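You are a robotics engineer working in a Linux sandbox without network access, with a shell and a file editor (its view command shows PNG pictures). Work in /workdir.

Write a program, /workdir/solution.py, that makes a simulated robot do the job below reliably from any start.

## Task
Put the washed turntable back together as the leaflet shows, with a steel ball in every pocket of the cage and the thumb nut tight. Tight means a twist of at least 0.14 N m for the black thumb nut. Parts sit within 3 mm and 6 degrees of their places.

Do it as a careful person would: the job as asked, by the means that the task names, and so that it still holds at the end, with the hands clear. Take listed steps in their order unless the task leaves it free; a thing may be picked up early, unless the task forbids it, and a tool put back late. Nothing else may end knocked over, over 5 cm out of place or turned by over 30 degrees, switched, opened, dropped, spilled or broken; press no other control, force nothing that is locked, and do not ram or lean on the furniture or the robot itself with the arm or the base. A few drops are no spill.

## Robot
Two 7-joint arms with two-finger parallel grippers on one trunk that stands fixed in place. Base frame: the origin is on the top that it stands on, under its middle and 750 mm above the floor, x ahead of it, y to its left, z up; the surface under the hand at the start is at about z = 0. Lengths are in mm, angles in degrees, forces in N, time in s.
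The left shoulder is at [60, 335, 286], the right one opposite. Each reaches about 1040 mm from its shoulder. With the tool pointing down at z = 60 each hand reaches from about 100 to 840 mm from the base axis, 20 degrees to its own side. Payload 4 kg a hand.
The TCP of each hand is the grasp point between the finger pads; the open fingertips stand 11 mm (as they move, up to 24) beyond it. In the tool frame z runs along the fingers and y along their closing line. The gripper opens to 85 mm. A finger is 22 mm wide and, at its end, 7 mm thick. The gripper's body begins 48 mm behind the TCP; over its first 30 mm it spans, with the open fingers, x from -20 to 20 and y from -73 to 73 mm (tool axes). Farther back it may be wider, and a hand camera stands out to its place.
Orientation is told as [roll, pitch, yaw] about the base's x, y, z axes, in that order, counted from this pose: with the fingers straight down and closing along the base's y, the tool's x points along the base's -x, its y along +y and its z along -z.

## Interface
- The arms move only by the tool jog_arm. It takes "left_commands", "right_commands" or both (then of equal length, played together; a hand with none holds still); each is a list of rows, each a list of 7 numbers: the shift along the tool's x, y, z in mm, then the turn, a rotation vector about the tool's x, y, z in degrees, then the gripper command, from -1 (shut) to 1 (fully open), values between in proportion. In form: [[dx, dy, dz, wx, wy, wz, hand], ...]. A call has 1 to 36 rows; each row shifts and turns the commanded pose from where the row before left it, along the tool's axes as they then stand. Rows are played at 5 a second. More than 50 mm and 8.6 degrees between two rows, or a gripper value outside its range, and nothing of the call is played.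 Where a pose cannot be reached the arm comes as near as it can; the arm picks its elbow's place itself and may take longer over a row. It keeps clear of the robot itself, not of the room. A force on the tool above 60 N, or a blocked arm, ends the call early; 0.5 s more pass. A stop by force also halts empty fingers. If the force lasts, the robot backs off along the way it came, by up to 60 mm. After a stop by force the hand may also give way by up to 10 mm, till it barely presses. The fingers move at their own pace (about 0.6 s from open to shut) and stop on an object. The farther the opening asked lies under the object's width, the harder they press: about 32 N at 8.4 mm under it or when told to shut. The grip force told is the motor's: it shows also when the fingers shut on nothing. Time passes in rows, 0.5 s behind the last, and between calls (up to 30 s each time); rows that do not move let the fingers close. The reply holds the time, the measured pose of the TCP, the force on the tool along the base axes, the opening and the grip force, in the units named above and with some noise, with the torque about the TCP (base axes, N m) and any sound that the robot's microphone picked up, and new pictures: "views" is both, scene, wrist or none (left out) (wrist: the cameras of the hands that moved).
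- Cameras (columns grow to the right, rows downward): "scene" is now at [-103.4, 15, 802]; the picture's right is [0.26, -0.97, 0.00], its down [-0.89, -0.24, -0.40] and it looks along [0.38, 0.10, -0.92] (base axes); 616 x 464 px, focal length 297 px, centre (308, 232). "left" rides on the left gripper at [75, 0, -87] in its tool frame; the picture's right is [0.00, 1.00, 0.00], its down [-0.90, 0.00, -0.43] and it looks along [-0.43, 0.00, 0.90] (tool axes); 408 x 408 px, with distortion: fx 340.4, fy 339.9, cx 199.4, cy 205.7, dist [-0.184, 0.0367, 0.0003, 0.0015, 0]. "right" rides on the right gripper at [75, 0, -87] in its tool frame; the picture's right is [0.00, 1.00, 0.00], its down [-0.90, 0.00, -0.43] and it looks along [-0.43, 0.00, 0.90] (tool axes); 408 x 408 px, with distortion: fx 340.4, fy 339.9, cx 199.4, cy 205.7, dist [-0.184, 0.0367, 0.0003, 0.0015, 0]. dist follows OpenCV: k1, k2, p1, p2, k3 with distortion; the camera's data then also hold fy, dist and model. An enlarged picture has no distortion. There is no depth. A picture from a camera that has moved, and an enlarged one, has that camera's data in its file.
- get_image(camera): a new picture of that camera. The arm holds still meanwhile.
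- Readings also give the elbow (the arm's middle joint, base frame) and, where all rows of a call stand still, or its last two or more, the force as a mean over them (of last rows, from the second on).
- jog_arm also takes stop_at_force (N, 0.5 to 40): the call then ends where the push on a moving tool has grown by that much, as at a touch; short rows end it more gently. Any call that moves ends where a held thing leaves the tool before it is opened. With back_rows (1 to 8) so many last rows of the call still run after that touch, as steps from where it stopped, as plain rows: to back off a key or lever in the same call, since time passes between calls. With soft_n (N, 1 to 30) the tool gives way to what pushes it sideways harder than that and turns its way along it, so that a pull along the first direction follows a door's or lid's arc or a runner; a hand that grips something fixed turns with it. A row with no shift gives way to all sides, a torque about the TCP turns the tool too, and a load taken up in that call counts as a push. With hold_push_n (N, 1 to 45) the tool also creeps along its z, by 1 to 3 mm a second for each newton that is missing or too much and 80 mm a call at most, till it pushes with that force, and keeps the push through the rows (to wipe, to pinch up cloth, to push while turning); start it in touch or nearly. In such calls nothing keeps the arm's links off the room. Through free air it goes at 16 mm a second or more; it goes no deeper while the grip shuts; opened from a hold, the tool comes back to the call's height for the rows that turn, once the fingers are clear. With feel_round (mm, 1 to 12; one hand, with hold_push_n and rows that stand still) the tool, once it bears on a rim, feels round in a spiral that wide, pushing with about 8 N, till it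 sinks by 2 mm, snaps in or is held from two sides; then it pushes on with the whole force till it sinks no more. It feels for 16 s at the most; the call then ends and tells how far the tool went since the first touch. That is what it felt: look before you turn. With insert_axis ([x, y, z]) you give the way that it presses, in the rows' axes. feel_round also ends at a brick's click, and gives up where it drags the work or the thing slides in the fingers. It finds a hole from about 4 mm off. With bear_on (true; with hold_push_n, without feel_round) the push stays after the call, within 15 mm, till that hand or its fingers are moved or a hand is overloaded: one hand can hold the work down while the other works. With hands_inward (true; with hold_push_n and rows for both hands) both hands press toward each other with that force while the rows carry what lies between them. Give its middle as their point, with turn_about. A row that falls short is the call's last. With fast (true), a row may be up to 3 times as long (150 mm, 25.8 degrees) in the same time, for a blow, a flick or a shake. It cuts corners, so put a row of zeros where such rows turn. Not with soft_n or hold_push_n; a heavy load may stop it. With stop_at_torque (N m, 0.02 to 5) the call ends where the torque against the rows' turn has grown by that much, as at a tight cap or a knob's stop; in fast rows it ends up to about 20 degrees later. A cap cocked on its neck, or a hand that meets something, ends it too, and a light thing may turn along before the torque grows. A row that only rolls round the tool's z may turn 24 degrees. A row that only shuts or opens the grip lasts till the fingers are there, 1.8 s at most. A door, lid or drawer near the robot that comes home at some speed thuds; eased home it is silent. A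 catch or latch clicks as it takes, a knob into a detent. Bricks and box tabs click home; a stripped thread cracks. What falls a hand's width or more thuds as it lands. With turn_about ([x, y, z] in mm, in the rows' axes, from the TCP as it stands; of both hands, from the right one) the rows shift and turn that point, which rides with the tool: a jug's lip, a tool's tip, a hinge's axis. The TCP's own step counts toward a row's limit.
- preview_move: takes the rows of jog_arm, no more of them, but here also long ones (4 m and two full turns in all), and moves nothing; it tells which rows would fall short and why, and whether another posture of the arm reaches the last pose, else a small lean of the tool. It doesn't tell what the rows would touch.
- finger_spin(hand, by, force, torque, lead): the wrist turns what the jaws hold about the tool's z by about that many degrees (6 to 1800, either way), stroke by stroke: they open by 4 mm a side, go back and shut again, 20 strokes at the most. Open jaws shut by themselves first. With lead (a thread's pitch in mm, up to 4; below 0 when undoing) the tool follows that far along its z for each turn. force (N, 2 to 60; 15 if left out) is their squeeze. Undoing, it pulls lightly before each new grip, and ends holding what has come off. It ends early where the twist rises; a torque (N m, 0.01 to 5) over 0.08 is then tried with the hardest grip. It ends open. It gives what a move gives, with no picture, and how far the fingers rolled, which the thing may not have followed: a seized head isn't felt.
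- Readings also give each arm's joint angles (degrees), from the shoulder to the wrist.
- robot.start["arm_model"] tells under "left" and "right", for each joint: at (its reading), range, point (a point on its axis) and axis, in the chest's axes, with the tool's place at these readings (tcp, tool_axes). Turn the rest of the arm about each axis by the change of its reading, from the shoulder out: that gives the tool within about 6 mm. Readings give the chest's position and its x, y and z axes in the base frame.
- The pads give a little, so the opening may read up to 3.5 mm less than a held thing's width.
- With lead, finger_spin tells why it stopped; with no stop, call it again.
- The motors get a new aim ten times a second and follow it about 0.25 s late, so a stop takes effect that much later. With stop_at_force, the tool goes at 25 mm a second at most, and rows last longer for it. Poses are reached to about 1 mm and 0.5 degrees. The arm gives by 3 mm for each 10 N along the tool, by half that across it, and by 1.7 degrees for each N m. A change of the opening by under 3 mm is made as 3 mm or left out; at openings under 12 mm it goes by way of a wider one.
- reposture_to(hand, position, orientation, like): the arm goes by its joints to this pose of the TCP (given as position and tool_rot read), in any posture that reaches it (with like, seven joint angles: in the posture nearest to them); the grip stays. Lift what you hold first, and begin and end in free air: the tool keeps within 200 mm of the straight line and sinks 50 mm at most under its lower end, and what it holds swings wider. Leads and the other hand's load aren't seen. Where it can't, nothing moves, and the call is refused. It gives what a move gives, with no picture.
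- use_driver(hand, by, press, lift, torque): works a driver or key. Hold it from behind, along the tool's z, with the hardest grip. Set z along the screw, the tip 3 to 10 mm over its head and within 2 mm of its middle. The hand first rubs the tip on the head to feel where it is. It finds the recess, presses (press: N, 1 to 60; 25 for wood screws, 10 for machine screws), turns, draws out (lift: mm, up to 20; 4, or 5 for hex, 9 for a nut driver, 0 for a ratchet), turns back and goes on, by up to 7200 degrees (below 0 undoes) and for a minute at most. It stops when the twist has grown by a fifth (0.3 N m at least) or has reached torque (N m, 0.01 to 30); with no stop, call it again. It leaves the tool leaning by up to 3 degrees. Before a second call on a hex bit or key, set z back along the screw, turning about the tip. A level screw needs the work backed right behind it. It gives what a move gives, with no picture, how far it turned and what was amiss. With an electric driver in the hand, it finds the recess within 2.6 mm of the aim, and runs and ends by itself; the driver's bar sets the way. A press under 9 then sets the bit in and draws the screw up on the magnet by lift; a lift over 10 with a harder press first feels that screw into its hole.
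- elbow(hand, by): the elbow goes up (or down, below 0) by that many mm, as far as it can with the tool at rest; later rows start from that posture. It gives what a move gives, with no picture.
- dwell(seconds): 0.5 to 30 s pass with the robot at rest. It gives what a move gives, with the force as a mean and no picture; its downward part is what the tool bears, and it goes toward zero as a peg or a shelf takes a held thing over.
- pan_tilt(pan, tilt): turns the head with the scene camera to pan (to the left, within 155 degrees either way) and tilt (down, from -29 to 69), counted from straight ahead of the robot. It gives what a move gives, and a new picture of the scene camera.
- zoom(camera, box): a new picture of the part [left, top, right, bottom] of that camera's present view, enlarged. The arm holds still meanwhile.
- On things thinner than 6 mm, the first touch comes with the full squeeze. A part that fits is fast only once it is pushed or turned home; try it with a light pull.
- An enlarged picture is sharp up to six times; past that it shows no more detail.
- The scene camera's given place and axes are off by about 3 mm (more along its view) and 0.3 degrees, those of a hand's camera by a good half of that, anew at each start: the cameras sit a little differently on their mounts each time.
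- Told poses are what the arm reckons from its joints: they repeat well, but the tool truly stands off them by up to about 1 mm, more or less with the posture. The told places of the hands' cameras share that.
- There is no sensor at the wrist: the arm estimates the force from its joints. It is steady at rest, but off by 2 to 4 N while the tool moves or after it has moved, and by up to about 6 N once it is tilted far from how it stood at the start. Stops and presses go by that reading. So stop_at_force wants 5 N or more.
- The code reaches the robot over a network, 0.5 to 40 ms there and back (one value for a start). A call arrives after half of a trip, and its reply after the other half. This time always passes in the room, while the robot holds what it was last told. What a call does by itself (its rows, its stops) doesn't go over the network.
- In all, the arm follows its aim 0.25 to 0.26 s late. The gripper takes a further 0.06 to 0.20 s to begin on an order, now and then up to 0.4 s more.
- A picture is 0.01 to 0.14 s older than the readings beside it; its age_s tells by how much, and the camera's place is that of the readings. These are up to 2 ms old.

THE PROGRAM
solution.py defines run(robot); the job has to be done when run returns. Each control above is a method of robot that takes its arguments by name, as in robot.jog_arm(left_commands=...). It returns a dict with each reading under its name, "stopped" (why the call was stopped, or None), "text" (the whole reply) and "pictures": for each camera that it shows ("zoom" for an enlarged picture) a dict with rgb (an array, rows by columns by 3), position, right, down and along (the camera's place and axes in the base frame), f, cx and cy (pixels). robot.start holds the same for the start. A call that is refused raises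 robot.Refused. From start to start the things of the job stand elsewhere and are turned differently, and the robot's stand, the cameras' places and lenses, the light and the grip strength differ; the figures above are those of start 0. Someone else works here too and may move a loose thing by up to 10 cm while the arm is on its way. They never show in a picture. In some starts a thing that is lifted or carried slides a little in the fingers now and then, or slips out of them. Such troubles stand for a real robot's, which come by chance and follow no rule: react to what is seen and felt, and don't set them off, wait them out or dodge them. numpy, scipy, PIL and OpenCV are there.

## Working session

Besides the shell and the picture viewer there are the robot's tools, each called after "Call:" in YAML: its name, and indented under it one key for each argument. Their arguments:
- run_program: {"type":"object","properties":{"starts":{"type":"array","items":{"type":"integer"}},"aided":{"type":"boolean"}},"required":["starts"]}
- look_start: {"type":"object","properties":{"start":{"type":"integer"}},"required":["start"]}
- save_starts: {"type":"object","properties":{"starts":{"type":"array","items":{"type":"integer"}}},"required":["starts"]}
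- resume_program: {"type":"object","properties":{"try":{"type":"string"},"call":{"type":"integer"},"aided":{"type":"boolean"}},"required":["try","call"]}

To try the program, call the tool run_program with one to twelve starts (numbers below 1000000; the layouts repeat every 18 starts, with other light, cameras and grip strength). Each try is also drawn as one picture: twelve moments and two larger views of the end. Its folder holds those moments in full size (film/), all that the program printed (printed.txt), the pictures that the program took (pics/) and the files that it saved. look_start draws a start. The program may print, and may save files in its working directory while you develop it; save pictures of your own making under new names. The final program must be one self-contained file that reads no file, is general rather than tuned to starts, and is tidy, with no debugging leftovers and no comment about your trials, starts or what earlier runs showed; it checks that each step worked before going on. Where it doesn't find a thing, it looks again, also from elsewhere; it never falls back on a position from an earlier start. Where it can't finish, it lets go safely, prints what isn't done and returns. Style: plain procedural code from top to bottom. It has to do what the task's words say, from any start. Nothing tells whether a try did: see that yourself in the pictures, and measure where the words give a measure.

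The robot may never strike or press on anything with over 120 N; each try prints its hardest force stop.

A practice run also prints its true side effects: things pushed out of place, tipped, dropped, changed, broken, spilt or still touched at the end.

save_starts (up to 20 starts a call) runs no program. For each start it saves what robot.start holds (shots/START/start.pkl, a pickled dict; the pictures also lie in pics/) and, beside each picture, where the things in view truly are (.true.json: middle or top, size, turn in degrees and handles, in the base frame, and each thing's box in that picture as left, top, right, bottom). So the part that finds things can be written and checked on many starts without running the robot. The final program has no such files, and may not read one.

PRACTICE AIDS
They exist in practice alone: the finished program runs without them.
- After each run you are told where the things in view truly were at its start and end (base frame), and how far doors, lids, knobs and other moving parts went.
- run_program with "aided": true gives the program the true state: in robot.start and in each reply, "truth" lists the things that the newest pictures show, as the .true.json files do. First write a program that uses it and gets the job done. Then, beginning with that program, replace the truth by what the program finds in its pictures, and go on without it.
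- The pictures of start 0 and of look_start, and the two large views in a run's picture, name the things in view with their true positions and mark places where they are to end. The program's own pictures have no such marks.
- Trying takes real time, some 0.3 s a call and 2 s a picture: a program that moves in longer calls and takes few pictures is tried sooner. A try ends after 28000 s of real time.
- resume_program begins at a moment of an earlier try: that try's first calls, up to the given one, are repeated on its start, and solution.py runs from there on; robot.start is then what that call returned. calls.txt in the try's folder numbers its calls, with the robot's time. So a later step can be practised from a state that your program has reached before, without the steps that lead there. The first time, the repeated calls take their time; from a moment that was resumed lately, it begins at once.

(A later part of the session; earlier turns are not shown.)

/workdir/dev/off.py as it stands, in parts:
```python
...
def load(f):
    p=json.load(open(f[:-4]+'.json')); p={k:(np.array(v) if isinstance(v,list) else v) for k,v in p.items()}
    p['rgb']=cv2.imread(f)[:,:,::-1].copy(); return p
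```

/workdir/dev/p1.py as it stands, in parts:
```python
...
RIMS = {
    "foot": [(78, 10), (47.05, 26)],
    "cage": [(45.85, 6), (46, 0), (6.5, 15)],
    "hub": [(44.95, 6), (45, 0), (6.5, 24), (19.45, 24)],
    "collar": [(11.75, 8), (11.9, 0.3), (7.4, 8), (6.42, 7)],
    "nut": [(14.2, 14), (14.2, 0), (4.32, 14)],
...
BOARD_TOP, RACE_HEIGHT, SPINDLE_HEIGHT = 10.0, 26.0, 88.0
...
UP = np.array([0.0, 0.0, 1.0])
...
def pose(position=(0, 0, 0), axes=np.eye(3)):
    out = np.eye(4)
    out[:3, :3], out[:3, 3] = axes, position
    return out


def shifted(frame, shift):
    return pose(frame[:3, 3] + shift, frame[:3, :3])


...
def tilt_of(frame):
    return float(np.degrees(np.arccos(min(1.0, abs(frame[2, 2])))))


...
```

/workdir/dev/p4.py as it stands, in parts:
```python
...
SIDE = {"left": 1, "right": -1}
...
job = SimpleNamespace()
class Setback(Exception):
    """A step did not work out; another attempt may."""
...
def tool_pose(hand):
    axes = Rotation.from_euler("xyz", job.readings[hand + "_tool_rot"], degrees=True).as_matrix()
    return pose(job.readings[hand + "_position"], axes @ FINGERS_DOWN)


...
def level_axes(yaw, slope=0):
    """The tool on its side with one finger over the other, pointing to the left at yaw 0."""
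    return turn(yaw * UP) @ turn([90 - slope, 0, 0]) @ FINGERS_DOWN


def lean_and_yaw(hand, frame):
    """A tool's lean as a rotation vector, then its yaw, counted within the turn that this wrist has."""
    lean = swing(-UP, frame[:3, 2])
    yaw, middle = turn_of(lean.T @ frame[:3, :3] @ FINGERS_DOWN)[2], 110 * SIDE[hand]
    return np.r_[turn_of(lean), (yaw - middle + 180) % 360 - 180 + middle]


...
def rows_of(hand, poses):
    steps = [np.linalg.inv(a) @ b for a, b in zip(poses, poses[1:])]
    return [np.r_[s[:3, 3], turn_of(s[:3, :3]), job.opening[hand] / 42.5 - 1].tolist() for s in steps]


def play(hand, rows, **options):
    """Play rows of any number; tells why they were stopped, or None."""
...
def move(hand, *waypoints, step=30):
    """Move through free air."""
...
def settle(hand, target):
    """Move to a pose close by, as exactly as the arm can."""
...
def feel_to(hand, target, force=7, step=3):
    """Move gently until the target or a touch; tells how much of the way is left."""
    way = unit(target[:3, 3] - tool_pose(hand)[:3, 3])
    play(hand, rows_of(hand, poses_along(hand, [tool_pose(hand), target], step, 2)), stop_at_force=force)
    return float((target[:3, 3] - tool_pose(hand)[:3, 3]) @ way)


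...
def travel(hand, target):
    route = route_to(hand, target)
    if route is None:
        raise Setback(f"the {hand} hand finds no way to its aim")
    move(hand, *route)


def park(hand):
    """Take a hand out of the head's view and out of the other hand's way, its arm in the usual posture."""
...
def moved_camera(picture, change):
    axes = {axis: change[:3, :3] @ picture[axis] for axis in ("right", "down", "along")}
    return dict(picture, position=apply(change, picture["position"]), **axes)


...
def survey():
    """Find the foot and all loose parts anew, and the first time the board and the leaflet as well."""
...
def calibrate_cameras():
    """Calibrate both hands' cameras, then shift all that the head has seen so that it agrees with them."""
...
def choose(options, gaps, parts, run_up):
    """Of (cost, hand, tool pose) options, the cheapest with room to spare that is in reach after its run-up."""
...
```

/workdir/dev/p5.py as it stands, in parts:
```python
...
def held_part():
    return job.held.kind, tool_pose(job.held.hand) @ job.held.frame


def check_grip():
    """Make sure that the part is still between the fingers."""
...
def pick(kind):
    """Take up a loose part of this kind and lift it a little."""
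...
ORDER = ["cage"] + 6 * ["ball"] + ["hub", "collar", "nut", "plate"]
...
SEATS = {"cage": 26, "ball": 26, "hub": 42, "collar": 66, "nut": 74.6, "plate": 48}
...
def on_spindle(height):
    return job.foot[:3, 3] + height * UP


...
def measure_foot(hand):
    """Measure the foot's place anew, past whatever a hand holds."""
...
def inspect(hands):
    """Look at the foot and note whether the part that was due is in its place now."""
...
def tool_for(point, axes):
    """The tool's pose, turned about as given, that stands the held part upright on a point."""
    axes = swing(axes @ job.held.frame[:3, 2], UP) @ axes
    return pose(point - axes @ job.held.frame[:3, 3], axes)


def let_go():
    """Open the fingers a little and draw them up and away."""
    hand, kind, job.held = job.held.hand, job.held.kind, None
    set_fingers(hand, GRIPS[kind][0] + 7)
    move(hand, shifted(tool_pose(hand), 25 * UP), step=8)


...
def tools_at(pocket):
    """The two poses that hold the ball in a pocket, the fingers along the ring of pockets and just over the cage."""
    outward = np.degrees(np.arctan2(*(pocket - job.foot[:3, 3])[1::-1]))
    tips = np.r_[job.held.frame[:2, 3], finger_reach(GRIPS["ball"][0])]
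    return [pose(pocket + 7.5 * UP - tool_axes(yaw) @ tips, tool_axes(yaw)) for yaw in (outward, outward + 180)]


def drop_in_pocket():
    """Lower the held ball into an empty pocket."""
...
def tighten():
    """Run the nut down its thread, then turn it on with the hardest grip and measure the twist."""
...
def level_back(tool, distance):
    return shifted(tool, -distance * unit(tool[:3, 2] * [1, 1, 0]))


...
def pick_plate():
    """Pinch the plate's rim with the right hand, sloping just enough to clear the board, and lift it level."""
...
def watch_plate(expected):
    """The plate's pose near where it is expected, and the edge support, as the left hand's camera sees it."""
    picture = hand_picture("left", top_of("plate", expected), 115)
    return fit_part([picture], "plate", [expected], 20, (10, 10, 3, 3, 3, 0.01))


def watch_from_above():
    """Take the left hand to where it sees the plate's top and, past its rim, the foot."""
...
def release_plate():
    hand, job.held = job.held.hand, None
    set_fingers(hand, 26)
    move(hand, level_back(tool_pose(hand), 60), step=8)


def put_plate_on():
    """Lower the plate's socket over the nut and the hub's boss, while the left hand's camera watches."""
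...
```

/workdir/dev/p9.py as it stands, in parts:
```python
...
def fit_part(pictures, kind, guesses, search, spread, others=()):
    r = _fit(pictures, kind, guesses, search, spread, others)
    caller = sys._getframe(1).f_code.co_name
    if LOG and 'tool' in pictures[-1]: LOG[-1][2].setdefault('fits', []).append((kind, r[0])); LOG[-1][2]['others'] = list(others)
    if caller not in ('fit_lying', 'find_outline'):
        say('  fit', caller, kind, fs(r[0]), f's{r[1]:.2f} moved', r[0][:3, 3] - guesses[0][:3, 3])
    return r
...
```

```bash
cd /workdir && cat dev/p5.py
```

```text
# ---------------------------------------------------------------- picking a part up

def take_from_list(kind):
    """The pose of a loose part of this kind, which from now on no longer counts as an obstacle."""
    for i, (listed, frame) in enumerate(job.loose):
        if listed == kind:
            return job.loose.pop(i)[1]
    return search(kind)


def look_closely(hand, kind, frame, grasp):
    """Measure a loose part from two places, the second one close over the grasp."""
    routes = (route_to(hand, shifted(grasp, aside * grasp[:3, 1] + rise * UP))
              for aside, rise in ((60, 110), (-60, 110), (0, 110), (0, 70)))
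    route = next(filter(None, routes), None)
    if route is None:
        raise Setback(f"the {hand} hand finds no way to the {kind}")
    job.opening[hand] = 85.0
    move(hand, *route)
    first = hand_picture(hand, top_of(kind, frame), radius_of(kind) + 35)
    found = [seen for seen, _ in find_parts(first, kind, known_parts(), near=frame[:3, 3]) if apart(seen, frame) < 30]
    if not found:
        job.mistaken.append((kind, frame))
        raise Setback(f"the {kind} is not where it was")
    frame = at_rest(kind, found[0], first["position"])
    travel(hand, drawn_back(choose_grasp(kind, frame, hand)[1], 30 + radius_of(kind)))
    second = hand_picture(hand, top_of(kind, frame), radius_of(kind) + 12)
    frame, support = fit_lying([first, second], kind, top_of(kind, frame), 4, known_parts())
    if support < 0.55:
        raise Setback(f"the {kind} is not where it was")
    return frame


def held_part():
    return job.held.kind, tool_pose(job.held.hand) @ job.held.frame


def check_grip():
    """Make sure that the part is still between the fingers."""
    hand, kind = job.held.hand, job.held.kind
    if not -4.5 < finger_gap(hand) - GRIPS[kind][0] < 2.5:
        job.held = None
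        set_fingers(hand, max(finger_gap(hand), GRIPS[kind][0]) + FINGER_ROOM)
        raise Setback(f"the {kind} is not in the fingers")


def measure_in_hand():
    """See how the part sits in the fingers now; it may have slid or swung since it was gripped."""
    check_grip()
    kind, expected = held_part()
    picture = hand_picture(job.held.hand, top_of(kind, expected), radius_of(kind) + 10)
    spin = 20 if kind == "cage" else 0.01
    spread = (1, 1, 1, 0.01, 0.01, 0.01) if kind == "ball" else (2, 2, 2, 4, 4, spin)
    frame, support = fit_part([picture], kind, [expected], 4, spread)
    if support < 0.7:
        guesses = [picture["tool"] @ pose((0, 0, slid), turn([0, swung, 0])) for slid in (0, 3, 6)
                   for swung in ((0,) if kind == "ball" else range(-30, 31, 10))]
        gripped = pose(apply(job.held.frame, GRIPS[kind][1] * UP))
        guesses = [picture["tool"] @ gripped @ np.linalg.inv(picture["tool"]) @ guess @ np.linalg.inv(gripped)
                   @ job.held.frame for guess in guesses]
        frame, support = max((frame, support), fit_part([picture], kind, guesses, 7, spread), key=lambda fit: fit[1])
    if support > 0.45:
        job.held.frame = np.linalg.inv(picture["tool"]) @ frame


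def pick(kind):
    """Take up a loose part of this kind and lift it a little."""
    frame, width = take_from_list(kind), GRIPS[kind][0]
    hand, grasp = choose_grasp(kind, frame)
    frame = look_closely(hand, kind, frame, grasp)
    grasp = choose_grasp(kind, frame, hand)[1]
    job.opening[hand] = width + FINGER_ROOM
    move(hand, drawn_back(grasp, 40))
    settle(hand, drawn_back(grasp, 22))
    if feel_to(hand, grasp) > 2.5:
        move(hand, drawn_back(grasp, 45))
        raise Setback(f"the fingers met something on their way to the {kind}")
    set_fingers(hand, width - 9)
    in_hand = np.linalg.inv(tool_pose(hand)) @ frame
    in_hand[1, 3] -= apply(in_hand, GRIPS[kind][1] * UP)[1]
    job.held = SimpleNamespace(hand=hand, kind=kind, frame=in_hand, taken_at=tool_pose(hand))
    check_grip()
    move(hand, shifted(tool_pose(hand), 18 * UP), step=6)
    measure_in_hand()


# ---------------------------------------------------------------- checking what is on the foot

ORDER = ["cage"] + 6 * ["ball"] + ["hub", "collar", "nut", "plate"]
# The height of each part's underside over the foot's once it is in its place.
SEATS = {"cage": 26, "ball": 26, "hub": 42, "collar": 66, "nut": 74.6, "plate": 48}
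THREAD_START = 82.2


def on_spindle(height):
    return job.foot[:3, 3] + height * UP


def in_the_way(of):
    """The parts that may hide something of another one."""
    return [part for part in known_parts() + ([held_part()] if job.held else []) if part[0] != of]


def measure_foot(hand):
    """Measure the foot's place anew, past whatever a hand holds."""
    picture = hand_picture(hand, on_spindle(15), 100)
    frame, support = fit_part([picture], "foot", [job.foot], 10, (10, 10, 0.3, 0.1, 0.1, 0.01), in_the_way("foot"))
    if support < 0.5:
        raise Setback("the foot is not where it was")
    job.foot = pose([*frame[:2, 3], job.foot[2, 3]])


def measure_cage(hand):
    """Measure how the cage lies on the foot, if it does; gives the picture."""
    picture = hand_picture(hand, on_spindle(SEATS["cage"] + 6), 55)
    guesses = [pose(on_spindle(SEATS["cage"]), turn(spin * UP)) for spin in range(0, 60, 6)]
    frame, support = fit_part([picture], "cage", guesses, 2, (1, 1, 2, 1, 1, 20), in_the_way("cage"))
    if support < 0.6 or np.linalg.norm(frame[:3, 3] - on_spindle(SEATS["cage"])) > 2.5:
        raise Setback("the cage is not on the foot")
    job.fitted[:1] = [("cage", pose([*(frame - job.foot)[:2, 3], SEATS["cage"]], turn(turn_of(frame[:3, :3]) * UP)))]
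    return picture


def pockets():
    return apply(job.foot @ job.fitted[0][1], [POCKET_CIRCLE * heading(60 * i) for i in range(6)])


def height_on_spindle(hand, kind, highest):
    """The height over the foot's underside at which a part is seen on the spindle, or None."""
    picture = hand_picture(hand, on_spindle(SEATS[kind] + RIMS[kind][0][1]), radius_of(kind) + 12)
    guesses = [pose(on_spindle(height)) for height in np.arange(SEATS[kind], highest + 0.1, 2)]
    frame, support = fit_part([picture], kind, guesses, 0, (0.3, 0.3, 3, 1, 1, 0.01), in_the_way(kind))
    return frame[2, 3] - job.foot[2, 3] if support > 0.6 and apart(frame, job.foot) < 2 else None


def inspect(hands):
    """Look at the foot and note whether the part that was due is in its place now."""
    kind = ORDER[len(job.fitted)]
    hand = hover(on_spindle(0), *((45, 165) if kind in ("cage", "ball") else (0, 150)), hands)
    measure_foot(hand)
    if kind in ("cage", "ball"):
        picture = measure_cage(hand)
        job.fitted[1:] = [("ball", pose(pocket - job.foot[:3, 3])) for pocket in pockets()
                          if pocket_filled(picture, pocket)[0] > 0.15]
        return
    highest = THREAD_START + 1 if kind == "nut" else SEATS[kind] + 2
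    height = height_on_spindle(hand, kind, highest)
    if height is not None and SEATS[kind] - 2.5 < height < highest + 0.5:
        job.fitted.append((kind, pose(height * UP)))


# ---------------------------------------------------------------- cage, balls, hub, collar and nut

def tool_for(point, axes):
    """The tool's pose, turned about as given, that stands the held part upright on a point."""
    axes = swing(axes @ job.held.frame[:3, 2], UP) @ axes
    return pose(point - axes @ job.held.frame[:3, 3], axes)


def let_go():
    """Open the fingers a little and draw them up and away."""
    hand, kind, job.held = job.held.hand, job.held.kind, None
    set_fingers(hand, GRIPS[kind][0] + 7)
    move(hand, shifted(tool_pose(hand), 25 * UP), step=8)


def slide_on(kind):
    """Slide the held part down the spindle: the nut to where its thread starts, the others to their seats."""
    hand, height = job.held.hand, THREAD_START if kind == "nut" else SEATS[kind]
    tools = [tool_for(on_spindle(SPINDLE_HEIGHT + 14), tool_axes(yaw)) for yaw in range(0, 360, 20)]
    over = choose([(turning_cost(hand, tool) / 5, hand, tool) for tool in tools], [GRIPS[kind][0]], [],
                  lambda tool: tool)[1]
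    travel(hand, over)
    measure_in_hand()
    measure_foot(hand)
    settle(hand, tool_for(on_spindle(SPINDLE_HEIGHT + 4), over[:3, :3]))
    seat = tool_for(on_spindle(height - 0.5), over[:3, :3])
    left = feel_to(hand, seat, force=8, step=2)
    if left > 3.5 and job.held:
        play(hand, rows_of(hand, [np.eye(4)] * 3), hold_push_n=8, feel_round=3,
             insert_axis=(-tool_pose(hand)[2, :3]).tolist())
        left = feel_to(hand, shifted(tool_pose(hand), (seat - tool_pose(hand))[2, 3] * UP), force=12, step=2)
    if left > 3.5:
        raise Setback(f"the {kind} does not go down the spindle")
    let_go()


def tools_at(pocket):
    """The two poses that hold the ball in a pocket, the fingers along the ring of pockets and just over the cage."""
    outward = np.degrees(np.arctan2(*(pocket - job.foot[:3, 3])[1::-1]))
    tips = np.r_[job.held.frame[:2, 3], finger_reach(GRIPS["ball"][0])]
    return [pose(pocket + 7.5 * UP - tool_axes(yaw) @ tips, tool_axes(yaw)) for yaw in (outward, outward + 180)]


def drop_in_pocket():
    """Lower the held ball into an empty pocket."""
    hand, balls = job.held.hand, [frame[:3, 3] + job.foot[:3, 3] for _, frame in job.fitted[1:]]
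    pocket = next(p for p in pockets() if all(np.linalg.norm(p - ball) > 14 for ball in balls))
    target = choose([(0, hand, tool) for tool in tools_at(pocket)], [GRIPS["ball"][0]], [],
                    lambda tool: drawn_back(tool, 72))[1]
    travel(hand, drawn_back(target, 72))
    measure_in_hand()
    measure_foot(hand)
    measure_cage(hand)
    pocket = min(pockets(), key=lambda p: np.linalg.norm(p - pocket))
    target = min(tools_at(pocket), key=lambda tool: turning_cost(hand, tool))
    move(hand, drawn_back(target, 60), drawn_back(target, 18), step=12)
    settle(hand, drawn_back(target, 15))
    if feel_to(hand, target) > 3:
        raise Setback("the fingers met something over the pocket")
    let_go()


def over_nut(hand, height):
    """Put the open fingers around the nut, the tool on the spindle's axis."""
    _, middle, depth = GRIPS["nut"]
    around = pose(on_spindle(height + middle - depth + finger_reach(GRIPS["nut"][0])), tool_axes(80 * SIDE[hand]))
    job.opening[hand] = GRIPS["nut"][0] + FINGER_ROOM
    travel(hand, drawn_back(around, 30))
    measure_foot(hand)
    around[:2, 3] = job.foot[:2, 3]
    settle(hand, drawn_back(around, 16))
    if feel_to(hand, around) > 3:
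        raise Setback("the fingers met something on their way to the nut")


def twist_of_roll(hand):
    """Roll the tool on by a few small steps in the tightening way; gives the mean twist of the later ones."""
    twists = []
    for _ in range(9):
        rolled = pose(axes=turn(2 * UP))
        play(hand, rows_of(hand, [np.eye(4)] + [rolled] * 3))
        twists.append(job.readings[hand + "_ft_torque"][2])
    return float(np.mean(twists[3:]))


def tighten():
    """Run the nut down its thread, then turn it on with the hardest grip and measure the twist."""
    hand = hover(on_spindle(0), 0, 150, SIDE)
    measure_foot(hand)
    over_nut(hand, job.fitted[-1][1][2, 3])
    for _ in range(5):
        if command("finger_spin", hand=hand, by=1200, lead=1.25, torque=0.2, force=15)["stopped"]:
            break
    move(hand, shifted(tool_pose(hand), 35 * UP), step=10)
    hover(on_spindle(0), 0, 150, [hand])
    measure_foot(hand)
    height = height_on_spindle(hand, "nut", THREAD_START + 1)
    if height is None:
        job.fitted.pop()
        raise Setback("the nut is not on the spindle")
    job.fitted[-1] = ("nut", pose(height * UP))
    if height > SEATS["nut"] + 2:
        raise Setback("the nut has not run down its thread")
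    over_nut(hand, SEATS["nut"])
    idle = twist_of_roll(hand)
    set_fingers(hand, 0)
    job.twist = twist_of_roll(hand) - idle
    set_fingers(hand, GRIPS["nut"][0] + FINGER_ROOM)
    move(hand, shifted(tool_pose(hand), 35 * UP), step=10)


# ---------------------------------------------------------------- the plate

PINCH_OPENING = 36


def level_back(tool, distance):
    return shifted(tool, -distance * unit(tool[:3, 2] * [1, 1, 0]))


def pinch_of(frame, axes):
    """The tool's pose that takes the plate by its rim, one finger over it and one under it."""
    _, height, depth = GRIPS["plate"]
    middle = frame[:3, 3] + height * UP - (radius_of("plate") - depth) * unit(axes[:, 2] * [1, 1, 0])
    return pose(middle - (finger_reach(PINCH_OPENING) - depth) * axes[:, 2], axes)


def pick_plate():
    """Pinch the plate's rim with the right hand, sloping just enough to clear the board, and lift it level."""
    frame = take_from_list("plate")
    options = [(slope + abs(yaw + 25) / 5, "right", pinch_of(frame, level_axes(yaw, slope)))
               for yaw in range(-80, 31, 5) for slope in (16, 22)]
    hand, grasp = choose(options, [PINCH_OPENING], known_parts(), lambda tool: level_back(tool, 60))
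    job.opening[hand] = PINCH_OPENING
    travel(hand, shifted(level_back(grasp, 60), 110 * UP))
    picture = hand_picture(hand, top_of("plate", frame), 115)
    frame, support = fit_part([picture], "plate", [frame], 12, (10, 10, 1, 0.3, 0.3, 0.01), known_parts())
    if support < 0.4:
        raise Setback("the plate is not where it was")
    grasp = pinch_of(frame, grasp[:3, :3])
    if feel_to(hand, level_back(grasp, 55), step=5) > 4:
        raise Setback("the hand met something beside the plate")
    settle(hand, level_back(grasp, 45))
    if feel_to(hand, grasp) > 8:
        move(hand, level_back(grasp, 55), step=8)
        raise Setback("the fingers met something on their way to the plate")
    set_fingers(hand, 0)
    if finger_gap(hand) < 6:
        set_fingers(hand, PINCH_OPENING)
        move(hand, level_back(grasp, 55), step=8)
        raise Setback("the plate is not in the fingers")
    level = pose(tool_pose(hand)[:3, 3], level_axes(lean_and_yaw(hand, grasp)[3]))
    in_hand = np.linalg.inv(level) @ pose([*frame[:2, 3], level[2, 3] - GRIPS["plate"][1]])
    job.held = SimpleNamespace(hand=hand, kind="plate", frame=in_hand, taken_at=grasp)
    move(hand, *poses_along(hand, [tool_pose(hand), shifted(level, 35 * UP)], 4, 2)[1:])
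    check_grip()


def watch_plate(expected):
    """The plate's pose near where it is expected, and the edge support, as the left hand's camera sees it."""
    picture = hand_picture("left", top_of("plate", expected), 115)
    return fit_part([picture], "plate", [expected], 20, (10, 10, 3, 3, 3, 0.01))


def watch_from_above():
    """Take the left hand to where it sees the plate's top and, past its rim, the foot."""
    for yaw in (210, 180, 240, 150, 0, 30):
        route = route_to("left", pose(on_spindle(300) + 95 * tool_axes(yaw)[:, 0], tool_axes(yaw)))
        if route:
            job.opening["left"] = 85.0
            return move("left", *route)
    raise Setback("the left hand cannot get over the plate")


def release_plate():
    hand, job.held = job.held.hand, None
    set_fingers(hand, 26)
    move(hand, level_back(tool_pose(hand), 60), step=8)


def put_plate_on():
    """Lower the plate's socket over the nut and the hub's boss, while the left hand's camera watches."""
    hand = job.held.hand
    tools = [tool_for(on_spindle(SPINDLE_HEIGHT + 14), level_axes(yaw)) for yaw in range(-30, 46, 5)]
    options = [(abs(lean_and_yaw(hand, tool)[3] - 10) / 5, hand, shifted(tool, -54 * UP)) for tool in tools]
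    over = shifted(choose(options, [10], [], lambda tool: shifted(tool, 54 * UP))[1], 54 * UP)
    travel(hand, over)
    check_grip()
    watch_from_above()
    for height in (SPINDLE_HEIGHT + 8, SPINDLE_HEIGHT + 4):
        frame, support = watch_plate(held_part()[1])
        if support < 0.5:
            raise Setback("the plate is not seen in the hand")
        job.held.frame = np.linalg.inv(tool_pose(hand)) @ frame
        measure_foot("left")
        settle(hand, tool_for(on_spindle(height), over[:3, :3]))
    seat = tool_for(on_spindle(SEATS["plate"] - 1), over[:3, :3])
    if feel_to(hand, seat, force=8, step=2) > 5:
        raise Setback("the plate does not go down over the hub")
    release_plate()
    frame, support = watch_plate(pose(on_spindle(SEATS["plate"])))
    job.fitted.append(("plate", np.linalg.inv(job.foot) @ frame))


# ---------------------------------------------------------------- the whole job

def begin(robot):
    job.robot, job.readings = robot, dict(robot.start)
    job.opening = {hand: 85.0 for hand in SIDE}
    job.lens = {hand: moved_camera(robot.start["pictures"][hand], np.linalg.inv(tool_pose(hand))) for hand in SIDE}
    job.camera_error, job.head_error = {hand: np.zeros(6) for hand in SIDE}, np.zeros(3)
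    job.foot = job.board = job.leaflet = job.held = None
    job.fitted, job.loose, job.mistaken = [], [], []
    job.calibrated, job.unsure, job.twist = False, True, 0.0


def take_stock():
    """At the start and after a setback: see what is in hand, what lies about and what is on the foot."""
    if job.held:
        check_grip()
    survey()
    if not job.calibrated:
        calibrate_cameras()
        job.calibrated = True
    job.unsure = False


def next_step():
    kind = ORDER[len(job.fitted)]
    if kind == "plate" and job.twist < 0.16:
        return tighten()
    if kind == "plate":
        if not job.held:
            pick_plate()
        return put_plate_on()
    if not job.held:
        pick(kind)
    hand = job.held.hand
    if kind == "ball":
        drop_in_pocket()
    else:
        slide_on(kind)
    count = len(job.fitted)
    inspect([hand])
    if len(job.fitted) <= count:
        raise Setback(f"the {kind} is not in its place")


def run(robot):
    begin(robot)
    setbacks = 0
    while len(job.fitted) < len(ORDER) and setbacks < 4:
        try:
            if job.unsure:
                take_stock()
            next_step()
        except (Setback, robot.Refused) as reason:
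            print("Setback:", reason)
            setbacks, job.unsure = setbacks + 1, True
    for hand in SIDE:
        park(hand)
    print("twist", job.twist, [kind for kind, _ in job.fitted][7:])
```

```bash
cd /workdir && cat dev/p9.py dev/build.py dev/t_log.py dev/t_pock.py dev/x2.py dev/mont.py
```

```text
# ================================================================ dev only
import pickle, base64, functools, sys
np.set_printoptions(precision=1, suppress=True, linewidth=200)
LOG = []; CALLS = [0]; OUT = open('trace.txt', 'w'); STATES = {}
def say(*a):
    print(f"[{CALLS[0]} {job.readings['t']:.0f}s]", *a, file=OUT, flush=True)
def fs(f): return f"{f[:3,3]} t{tilt_of(f):.1f}"
def brief(h):
    l = job.readings
    return f"{h} {l[h+'_position']} {l[h+'_tool_rot']} F{l[h+'_wrist_force']} T{l[h+'_ft_torque']} gap {l[h+'_finger_gap']}/{l[h+'_grip_force']} J{np.round(l[h+'_joint angles']).astype(int).tolist()}"
class Spy:
    def __init__(s, r): s.r = r; s.start = r.start; s.Refused = r.Refused
    def __getattr__(s, n):
        def f(**k):
            CALLS[0] += 1
            r = getattr(s.r, n)(**k)
            if n == 'preview_move':
                if 'fall short' in r['text']: say('   preview', r['text'].split('(',1)[1][:75])
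            elif r.get('stopped') or n in ('finger_spin', 'reposture_to') or 'feel_round' in k:
                extra = [l for l in r['text'].split('\n') if not l.startswith(('left_', 'right_', 't:', 'chest', 'head')) and 'joints allow' not in l]
                say('   ', n, 'STOP', ' '.join(extra).replace('the force on the tool changed by as much as was asked; the commanded pose now lies on the row', 'FORCE')[:260].split("'s line")[0], [l for l in extra if 'sound' in l])
            elif 'sound' in r.get('text', '') or 'out of reach' in r.get('text', ''):
                say('   ', n, [l for l in r['text'].split('\n') if 'sound' in l or 'out of reach' in l])
            return r
        return f
def wrap(name, show):
    f = globals()[name]
    @functools.wraps(f)
    def g(*a, **k):
        try: r = f(*a, **k)
        except Setback as e:
            say(name, 'SETBACK', e); raise
        t = show(r, *a, **k)
        if t: say(name, t)
        return r
    globals()[name] = g
def checkpoint(tag):
    STATES[CALLS[0]] = pickle.dumps({k: v for k, v in vars(job).items() if k not in ('robot', 'readings', 'lens')} | {'lens': {h: dict(l, rgb=np.zeros(l['rgb'].shape[:2] + (0,), np.uint8)) for h, l in job.lens.items()}})
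    pickle.dump(STATES, open('states.pkl', 'wb')); return f'CHECKPOINT {CALLS[0]} {tag}'
def keep(p):
    q = dict(p, rgb=cv2.imencode('.png', p['rgb'])[1]); return q
_fit = fit_part
def fit_part(pictures, kind, guesses, search, spread, others=()):
    r = _fit(pictures, kind, guesses, search, spread, others)
    caller = sys._getframe(1).f_code.co_name
    if LOG and 'tool' in pictures[-1]: LOG[-1][2].setdefault('fits', []).append((kind, r[0])); LOG[-1][2]['others'] = list(others)
    if caller not in ('fit_lying', 'find_outline'):
        say('  fit', caller, kind, fs(r[0]), f's{r[1]:.2f} moved', r[0][:3, 3] - guesses[0][:3, 3])
    return r
wrap('hand_picture', lambda r, h, p, rad: LOG.append((CALLS[0], sys._getframe(2).f_code.co_name, keep(r), known_parts(), job.held and dict(vars(job.held)))) and None)
wrap('survey', lambda r: f"foot {job.foot[:3,3]} " + ' '.join(f'{k}{fs(f)}' for k, f in job.loose) + ' ' + checkpoint('survey'))
wrap('calibrate', lambda r, h: f"{h} {np.round(job.camera_error[h],2).tolist()} foot {job.foot[:3,3]}")
wrap('calibrate_cameras', lambda r: f"head {job.head_error} " + checkpoint('cal'))
wrap('choose', lambda r, *a: f"{r[0]} {r[1][:3,3]} {lean_and_yaw(*r)}")
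wrap('look_closely', lambda r, h, k, f, g: f"{k} {fs(r)} moved {r[:3,3]-f[:3,3]}")
wrap('settle', lambda r, h, t: f"err {tool_pose(h)[:3,3]-t[:3,3]}")
wrap('feel_to', lambda r, h, t, **k: f"left {r:.1f} err {tool_pose(h)[:3,3]-t[:3,3]} {brief(h)}")
wrap('measure_in_hand', lambda r: f"{job.held.kind} {job.held.frame[:3,3]} axis {np.degrees(job.held.frame[:2,2])} gap {finger_gap(job.held.hand)}")
_pf = pocket_filled
PF = []
def pocket_filled(p, k):
    r = _pf(p, k); PF.append(r)
    if len(PF) % 6 == 0: say('  pockets', np.round(np.array(PF[-6:]).T, 2).tolist())
    return r
wrap('twist_of_roll', lambda r, h: f'{r:.2f}')
wrap('height_on_spindle', lambda r, h, k, m: f'{k} {r}')
wrap('over_nut', lambda r, *a: 'ok'); wrap('move', lambda *a, **k: ''); wrap('check_grip', lambda r: '')
for n in ('pick', 'next_step', 'pick_plate'):
    if n in globals(): wrap(n, lambda r, *a, n=n: checkpoint(n + str(a)))
_begin, _run = begin, run
def begin(robot):
    if STATE:
        job.robot, job.readings = robot, dict(robot.start); _begin(robot) if 0 else None; vars(job).update(dict(mistaken=[], calibrated=True, unsure=False, twist=0.0) | pickle.loads(base64.b64decode(STATE)))
    else: _begin(robot)
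def run(robot):
    CALLS[0] = FIRST
    try: globals().get('test', _run)(Spy(robot))
    except Setback as e: print('SETBACK', e)
    finally: pickle.dump(LOG, open('log.pkl', 'wb'))
# build.py final | dev [test.py] [run_dir call]
import sys,pickle,base64
s=''.join(open(f'/workdir/dev/p{i}.py').read().rstrip('\n')+'\n' if i in(4,5) else open(f'/workdir/dev/p{i}.py').read() for i in(1,2,3,4,5))
a=sys.argv[1:]
if a[0]=='dev':
    s+=open('/workdir/dev/p9.py').read(); a=a[1:]
    if a and a[0].endswith('.py'): s+=open(a[0]).read(); a=a[1:]
    st,first='',0
    if a: first=int(a[1]); st=base64.b64encode(pickle.load(open(a[0]+'/states.pkl','rb'))[first]).decode()
    s+=f'\nSTATE={st!r}; FIRST={first}\n'
open('/workdir/solution.py','w').write(s); compile(s,'solution.py','exec')
# t_log.py run kind size cols call...   draws the last logged fit of those calls
import sys,pickle,re; sys.path.insert(0,'dev')
from t_fit import *
run,size,cols=sys.argv[1],int(sys.argv[2]),int(sys.argv[3])
L={n:(who,p,parts,held) for n,who,p,parts,held in pickle.load(open(run+'/log.pkl','rb'))}
ims=[]
for n in map(int,sys.argv[4:]):
    who,p,parts,held=L[n]; p=dict(p,rgb=cv2.imdecode(p['rgb'],1)); im=cv2.resize(p['rgb'][:,:,::-1],(size,size),interpolation=cv2.INTER_AREA)
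    for k,f in p.get('fits',[])[-1:]: im=draw(p,k,f,p.get('others',()),size=size)
    cv2.putText(im,f'{n} {who}',(2,12),0,.4,(255,0,255),1); ims.append(im)
cv2.imwrite('tmp/m.png',grid(ims,cols))
import sys,pickle; sys.path.insert(0,'dev')
from t_fit import *
L=pickle.load(open(sys.argv[1]+'/log.pkl','rb')); ims=[]
for n,who,p,parts,held in L:
    if who in sys.argv[2:]:
        p=dict(p,rgb=cv2.imdecode(p['rgb'],1)); ims.append(cv2.resize(p['rgb'][:,:,::-1],(300,300),interpolation=cv2.INTER_AREA))
cv2.imwrite('tmp/m.png',grid(ims[:18],6))
def test(robot):
    global begin
    b=begin
    def begin(r):
        b(r); job.held=None; job.fitted.append(('nut',pose(74.6*UP))); job.opening['right']=45; job.twist=.3
    _run(robot)
import cv2,numpy as np,sys
out,cols,size=sys.argv[1],int(sys.argv[2]),int(sys.argv[3])
ims=[]
for f in sys.argv[4:]:
    im=cv2.imread(f); s=size/im.shape[1]
    im=cv2.resize(im,None,fx=s,fy=s,interpolation=cv2.INTER_AREA if s<1 else cv2.INTER_CUBIC)
    cv2.putText(im,f.split('/')[-1][:-4],(2,12),0,.4,(255,0,255),1); ims.append(im)
H=max(i.shape[0] for i in ims)
ims=[cv2.copyMakeBorder(i,0,H-i.shape[0],0,0,0) for i in ims]
while len(ims)%cols: ims.append(np.zeros_like(ims[0]))
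cv2.imwrite(out,np.vstack([np.hstack(ims[i:i+cols]) for i in range(0,len(ims),cols)]))
```

View /workdir/start0/pics/000_scene.png

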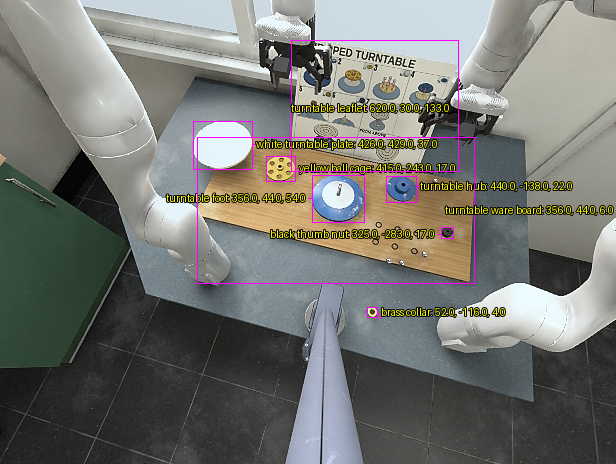

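```bash
cd /workdir && cat runs/018_start15/trace.txt | cut -c1-260; ls runs/018_start15; cat dev/t_fit.py | head -40
```

```text
[402 517s] choose right [358.  334.1  60.6] [ 67.1 -31.3   0.  -25. ]
[405 524s]   fit pick_plate plate [391.1 404.4   9.7] t0.2 s0.99 moved [-0.2 -0.9 -0.3]
[406 529s] feel_to left -0.5 err [ 0.4  0.2 -0.5] right [335.0, 283.6, 59.8] [73.9, 0.0, -24.9] F[1.7, -1.5, 0.6] T[0.11, -0.04, 0.35] gap 36.4/0.1 J[85, 69, 25, 117, -3, -74, 66]
[410 532s] settle err [ 0.2  0.8 -0.2]
[411 535s] feel_to left 0.7 err [-0.7 -0.4 -0.4] right [357.2, 332.8, 59.9] [73.9, 0.0, -25.0] F[0.9, -3.3, -1.4] T[0.59, -0.02, 0.03] gap 36.4/0.0 J[84, 69, 25, 106, -2, -65, 66]
[413 539s] pick_plate CHECKPOINT 413 pick_plate()
[414 539s] choose right [359.  -25.9 107. ] [88.6 15.6  0.  10. ]
[419 548s]   fit watch_plate plate [345.1  53.4 110.1] t1.0 s0.90 moved [-1.6  4.6 -0.4]
[420 548s]   fit measure_foot foot [345.2  48.6  10. ] t0.0 s0.99 moved [-1.2 -0.4  0. ]
[421 549s] settle err [-0.2 -0.1 -0.2]
[422 549s]   fit watch_plate plate [345.2  48.4 105.7] t0.3 s0.89 moved [0.3 0.1 0.1]
[423 549s]   fit measure_foot foot [346.9  50.4  10. ] t0.0 s0.95 moved [ 1.7  1.8 -0. ]
[427 552s] settle err [ 0.5  0.4 -0.6]
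[428 552s]     jog_arm STOP stopped in row 19 (right hand): the force on the tool changed by as much as was asked; the commanded pose now lies on the row's line, as far along as the tool got | stopped in row 19 (right hand): the force on the tool changed by as
[428 556s] feel_to left 13.6 err [-0.6  0.1 13.6] right [359.3, -29.8, 119.0] [90.5, -0.9, 10.1] F[-0.8, -0.4, 0.2] T[-0.73, -0.05, 0.01] gap 10.0/41.3 J[6, 70, 9, 118, 98, -98, 100]
[428 556s] next_step SETBACK the plate does not go down over the hub
[445 565s] survey foot [346.9  50.4  10. ]  CHECKPOINT 445 survey
[446 565s] choose right [359.9 -29.9 106.4] [89.2 15.7  0.  11.1]
[451 573s]   fit watch_plate plate [347.5  50.1 112.4] t0.4 s0.89 moved [ 0.3 -0.4  0. ]
[452 573s]   fit measure_foot foot [345.2  48.5  10. ] t0.0 s0.99 moved [-1.7 -1.8  0. ]
[453 574s] settle err [ 0.   0.3 -0.1]
[454 574s]   fit watch_plate plate [344.9  49.1 106.2] t0.4 s0.89 moved [-0.2  0.1 -0.1]
[455 574s]   fit measure_foot foot [346.8  50.2  10. ] t0.0 s0.95 moved [ 1.6  1.6 -0. ]
[456 575s] settle err [ 0.4 -0.1 -0.3]
[457 580s] feel_to left 1.5 err [-1.5 -0.1  1.5] right [358.2, -30.0, 106.7] [90.8, -1.2, 10.0] F[0.5, -0.2, 3.5] T[-0.85, -0.02, 0.07] gap 10.0/40.7 J[-2, 72, -1, 116, 101, -88, 100]
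[460 583s]   fit watch_plate plate [345.   49.2  57.9] t1.1 s0.99 moved [-1.8 -1.  -0.1]
[460 583s] next_step CHECKPOINT 460 next_step()
calls.txt
film
film.png
log.pkl
pics
printed.txt
solution.py
states.pkl
trace.txt
import pickle,sys,time
exec(open('dev/p1.py').read()+open('dev/p2.py').read())
def draw(p,kind,frame,others=(),size=200):
    im=p['rgb'][:,:,::-1].copy()
    px,n,sh=visible_edges(dict(p,mask=gripper_mask(p)),kind,frame,others)
    s=size/im.shape[0]; im=cv2.resize(im,None,fx=s,fy=s,interpolation=cv2.INTER_AREA)
    for u in px[sh][::2]: im[int((u[1]+.5)*s),int((u[0]+.5)*s)]=(255,0,255)
    return im
def grid(ims,n):
    ims=list(ims)
    while len(ims)%n: ims.append(0*ims[0])
    return np.vstack([np.hstack(ims[i:i+n]) for i in range(0,len(ims),n)])
if __name__=='__main__':
    D=[pickle.load(open(f'data/s{i}.pkl','rb')) for i in range(18)]
    for kind in sys.argv[1:]:
        ims=[];out=[];t0=time.time()
        for i,d in enumerate(D):
            for t,h,q,z,ps in d['looks']:
                if not t['name'].endswith(kind) or np.hypot(*(ps[0]-t['centre'])[:2])>20: continue
                c=np.array(t['centre']); top=c+[1.5,-1.5,(8 if kind=='ball' else RIMS[kind][0][1])-t['size'][2]/2]
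                for t2,h2,q2,z2,ps2 in d['looks']:
                    k2=t2['name'].split()[-1]
                    if h2==h and k2 in('foot','hub','cage') and np.hypot(*(ps2[0]-t2['centre'])[:2])<20:
                        f,_=fit_part([z2],k2,[pose([*t2['centre'][:2],10],turn(a*UP)) for a in range(0,60,10)],7,(20,20,20,10,10,20))
                        z=dict(z,position=z['position']-[0,0,apply(f,[0,0,t2['size'][2]/2])[2]-t2['centre'][2]]); break
                f,s=fit_lying([z],kind,top,7)
                e=apply(f,[0,0,t['size'][2]/2])-c
                out.append(f"{i}:{s:.2f}"+(f" e{np.round(e,1).tolist()} t{tilt_of(f):.0f}/{t['tilt']}" if abs(e[2])>1 or (kind!='ball' and abs(tilt_of(f)-t['tilt'])>1.5) else ''))
                ims.append(draw(z,kind,f))
        print(kind,round((time.time()-t0)/len(out),2),'s:',' '.join(out))
        cv2.imwrite(f'tmp/{kind}.png',grid(ims,9))
```

```bash
cd /workdir && cat > dev/t_foot.py <<'EOF'
import sys,pickle; sys.path.insert(0,'dev')
from t_fit import *
np.set_printoptions(precision=2,suppress=True,linewidth=200)
import t_fit
for run in sys.argv[1:]:
    L=pickle.load(open(run+'/log.pkl','rb'))
    for n,who,p,parts,held in L:
        if who not in('measure_foot','calibrate'): continue
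        p=dict(p,rgb=cv2.imdecode(p['rgb'],1)); foot=[f for k,f in parts if k=='foot'][0]
        out=[]
        for rims in ([(78,10),(47.05,26)],[(78,10),(47.05,26),(78,0)],[(78,10),(47.05,26),(78,0.5)]):
            RIMS['foot']=rims
            f,s=fit_part([p],'foot',[foot],10,(10,10,.3,.1,.1,.01),p.get('others',()))
            out.append(f'{f[:3,3]} {s:.2f}')
        print(run[-11:],n,who,' | '.join(out))
EOF
python3 dev/t_foot.py runs/018_start15 runs/012_start15 runs/010_start15; python3 dev/t_log.py runs/018_start15 500 2 420 423
```

```text
018_start15 420 measure_foot [348.62  52.39   9.99] 0.25 | [346.86  50.52  10.  ] 0.32 | [346.94  50.49   9.99] 0.32
018_start15 423 measure_foot [347.46  49.26   9.99] 0.25 | [346.77  50.54   9.99] 0.35 | [346.68  50.45   9.99] 0.36
018_start15 452 measure_foot [345.3   48.54  10.01] 0.26 | [345.22  48.53  10.01] 0.37 | [345.25  48.57  10.01] 0.37
018_start15 455 measure_foot [347.37  49.2   10.  ] 0.24 | [345.12  48.51  10.  ] 0.36 | [345.18  48.54   9.99] 0.37
012_start15 100 measure_foot [346.41  49.08  10.  ] 0.92 | [346.39  49.01  10.  ] 0.94 | [346.39  49.05  10.  ] 0.93
012_start15 130 measure_foot [346.42  48.87  10.05] 0.93 | [346.48  48.83  10.05] 0.94 | [346.48  48.86  10.06] 0.94
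012_start15 163 measure_foot [346.63  48.78   9.88] 0.93 | [346.63  48.78   9.88] 0.93 | [346.63  48.78   9.88] 0.93
012_start15 196 measure_foot [346.44  49.26   9.92] 0.93 | [346.44  49.26   9.92] 0.93 | [346.44  49.26   9.92] 0.93
012_start15 229 measure_foot [346.32  49.25   9.98] 0.89 | [346.32  49.25   9.98] 0.89 | [346.32  49.25   9.98] 0.89
012_start15 292 measure_foot [346.71  48.67  10.01] 0.92 | [346.71  48.64  10.02] 0.93 | [346.73  48.66  10.03] 0.93
012_start15 323 measure_foot [346.45  49.15   9.98] 0.43 | [346.46  49.17  10.01] 0.45 | [346.45  49.17   9.99] 0.45
012_start15 354 measure_foot [346.26  49.11   9.94] 0.70 | [346.25  49.12   9.94] 0.71 | [346.25  49.1    9.94] 0.71
012_start15 385 measure_foot [346.31  49.23   9.92] 0.63 | [346.33  49.26   9.94] 0.66 | [346.32  49.25   9.93] 0.65
010_start15 20 calibrate [345.14  44.69  10.04] 0.60 | [346.54  45.93  10.1 ] 0.66 | [346.02  45.12  10.04] 0.60
010_start15 23 calibrate [345.19  48.15  10.06] 0.76 | [345.14  48.14  10.06] 0.78 | [345.03  48.06  10.06] 0.79
010_start15 26 calibrate [347.38  51.85  10.03] 0.56 | [346.37  48.79  10.07] 0.67 | [345.75  48.77  10.04] 0.66
010_start15 29 calibrate [345.73  49.33  10.05] 0.70 | [345.82  49.24  10.06] 0.74 | [345.79  49.29  10.05] 0.74
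010_start15 34 calibrate [347.51  48.2    9.87] 0.87 | [346.15  47.33   9.89] 0.91 | [346.16  47.4    9.88] 0.91
010_start15 37 calibrate [347.93  49.21   9.9 ] 0.93 | [347.71  48.59   9.88] 0.96 | [347.69  48.55   9.88] 0.96
010_start15 40 calibrate [348.58  51.04   9.9 ] 0.85 | [348.57  50.81   9.9 ] 0.85 | [348.5   50.63   9.9 ] 0.87
010_start15 43 calibrate [344.69  50.58   9.88] 0.92 | [345.14  50.31   9.87] 0.95 | [345.34  50.11   9.86] 0.95
010_start15 72 measure_foot [346.72  49.02   9.98] 0.55 | [346.72  49.02   9.98] 0.55 | [346.7   49.02  10.  ] 0.56
```

View /workdir/tmp/m.png

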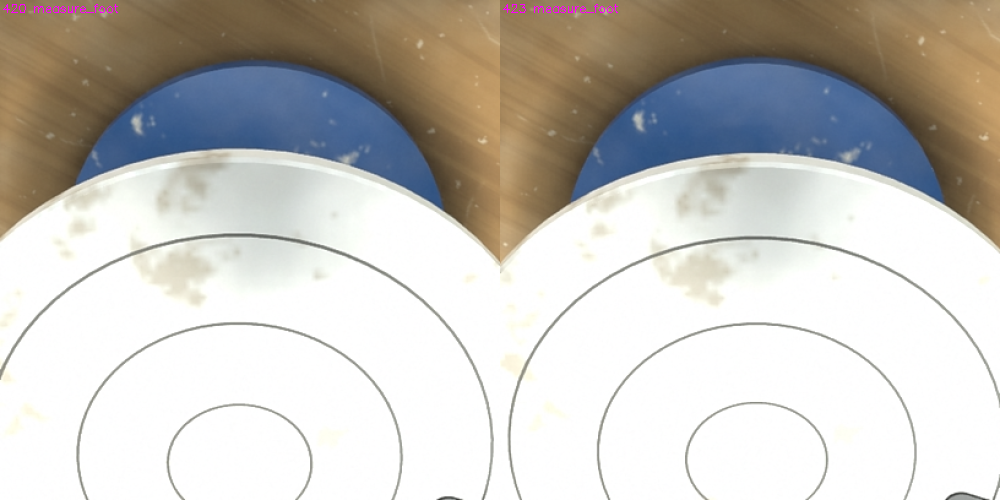

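```bash
cd /workdir && python3 - <<'EOF'
import re
s=open('dev/p5.py').read()
a=s.index('def put_plate_on():'); 
s=s[:a]+'''def put_plate_on():
    """Lower the plate's socket over the nut and the hub's boss, while the left hand's camera watches."""
    hand = job.held.hand
    tools = [tool_for(on_spindle(SEATS["plate"]), level_axes(yaw)) for yaw in range(-30, 46, 5)]
    options = [(abs(lean_and_yaw(hand, tool)[3] - 10) / 5, hand, tool) for tool in tools]
    axes = choose(options, [10], [], lambda tool: shifted(tool, 54 * UP))[1][:3, :3]
    travel(hand, level_back(tool_for(on_spindle(SPINDLE_HEIGHT + 14), axes), 130))
    watch_from_above()
    measure_foot("left")
    check_grip()
    move(hand, tool_for(on_spindle(SPINDLE_HEIGHT + 14), axes), step=15)
    for height in (SPINDLE_HEIGHT + 8, SPINDLE_HEIGHT + 4):
        check_grip()
        frame, support = watch_plate(held_part()[1])
        if support < 0.5:
            raise Setback("the plate is not seen in the hand")
        job.held.frame = np.linalg.inv(tool_pose(hand)) @ frame
        settle(hand, tool_for(on_spindle(height), axes))
    if not press_home(hand, tool_for(on_spindle(SEATS["plate"] - 1), axes), 5):
        raise Setback("the plate does not go down over the hub")
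    release_plate()
    frame, support = watch_plate(pose(on_spindle(SEATS["plate"])))
    if support < 0.5 or np.linalg.norm(frame[:3, 3] - on_spindle(SEATS["plate"])) > 2.8 or tilt_of(frame) > 3:
        raise Setback("the plate is not in its place")
    job.fitted.append(("plate", pose(SEATS["plate"] * UP)))


# ---------------------------------------------------------------- the whole job

MOST_SETBACKS = 12


def begin(robot):
    job.robot, job.readings = robot, dict(robot.start)
    job.opening = {hand: 85.0 for hand in SIDE}
    job.lens = {hand: moved_camera(robot.start["pictures"][hand], np.linalg.inv(tool_pose(hand))) for hand in SIDE}
    job.camera_error, job.head_error = {hand: np.zeros(6) for hand in SIDE}, np.zeros(3)
    job.foot = job.board = job.leaflet = job.held = None
    job.fitted, job.loose, job.mistaken = [], [], []
    job.calibrated, job.unsure, job.twist = False, True, 0.0


def take_stock():
    """At the start and after a setback: see what is in hand, what lies about and what is on the foot."""
    if job.held:
        check_grip()
    survey()
    if not job.calibrated:
        calibrate_cameras()
        job.calibrated = True
    job.unsure = False


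def next_step():
    kind = ORDER[len(job.fitted)]
    if kind == "plate" and job.twist < 0.16:
        return tighten()
    if kind == "plate":
        if not job.held:
            pick_plate()
        return put_plate_on()
    if not job.held:
        pick(kind)
    hand = job.held.hand
    if kind == "ball":
        drop_in_pocket()
    else:
        slide_on(kind)
    count = len(job.fitted)
    inspect([hand])
    if len(job.fitted) <= count:
        raise Setback(f"the {kind} is not in its place")


def run(robot):
    begin(robot)
    setbacks = 0
    while len(job.fitted) < len(ORDER) and setbacks < 4:
        try:
            if job.unsure:
                take_stock()
            next_step()
        except (Setback, robot.Refused) as reason:
            print("Setback:", reason)
            setbacks, job.unsure = setbacks + 1, True
        except Unfinished as reason:
            print(reason)
            break
    for hand in SIDE:
        park(hand)
    print("twist", job.twist, [kind for kind, _ in job.fitted][7:])
'''
old=s[s.index('    seat = tool_for(on_spindle(height - 0.5), over[:3, :3])'):s.index('def tools_at(pocket)')]
s=s.replace(old,'''    if not press_home(hand, tool_for(on_spindle(height - 0.5), over[:3, :3]), 3.5):
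        raise Setback(f"the {kind} does not go down the spindle")
    let_go()


''')
s=s.replace('''def slide_on(kind):''','''def press_home(hand, seat, slack):
    """Lower the held part to within `slack` of its seat; where it lands on a rim, feel round for the way in."""
    left = feel_to(hand, seat, force=8, step=2)
    if left > slack:
        check_grip()
        play(hand, rows_of(hand, [np.eye(4)] * 3), hold_push_n=8, feel_round=3,
             insert_axis=(-tool_pose(hand)[2, :3]).tolist())
        left = feel_to(hand, shifted(tool_pose(hand), (seat - tool_pose(hand))[2, 3] * UP), force=12, step=2)
    return left <= slack


def slide_on(kind):''')
open('dev/p5.py','w').write(s)
EOF
python3 dev/build.py dev
```

```text
(no output)
```

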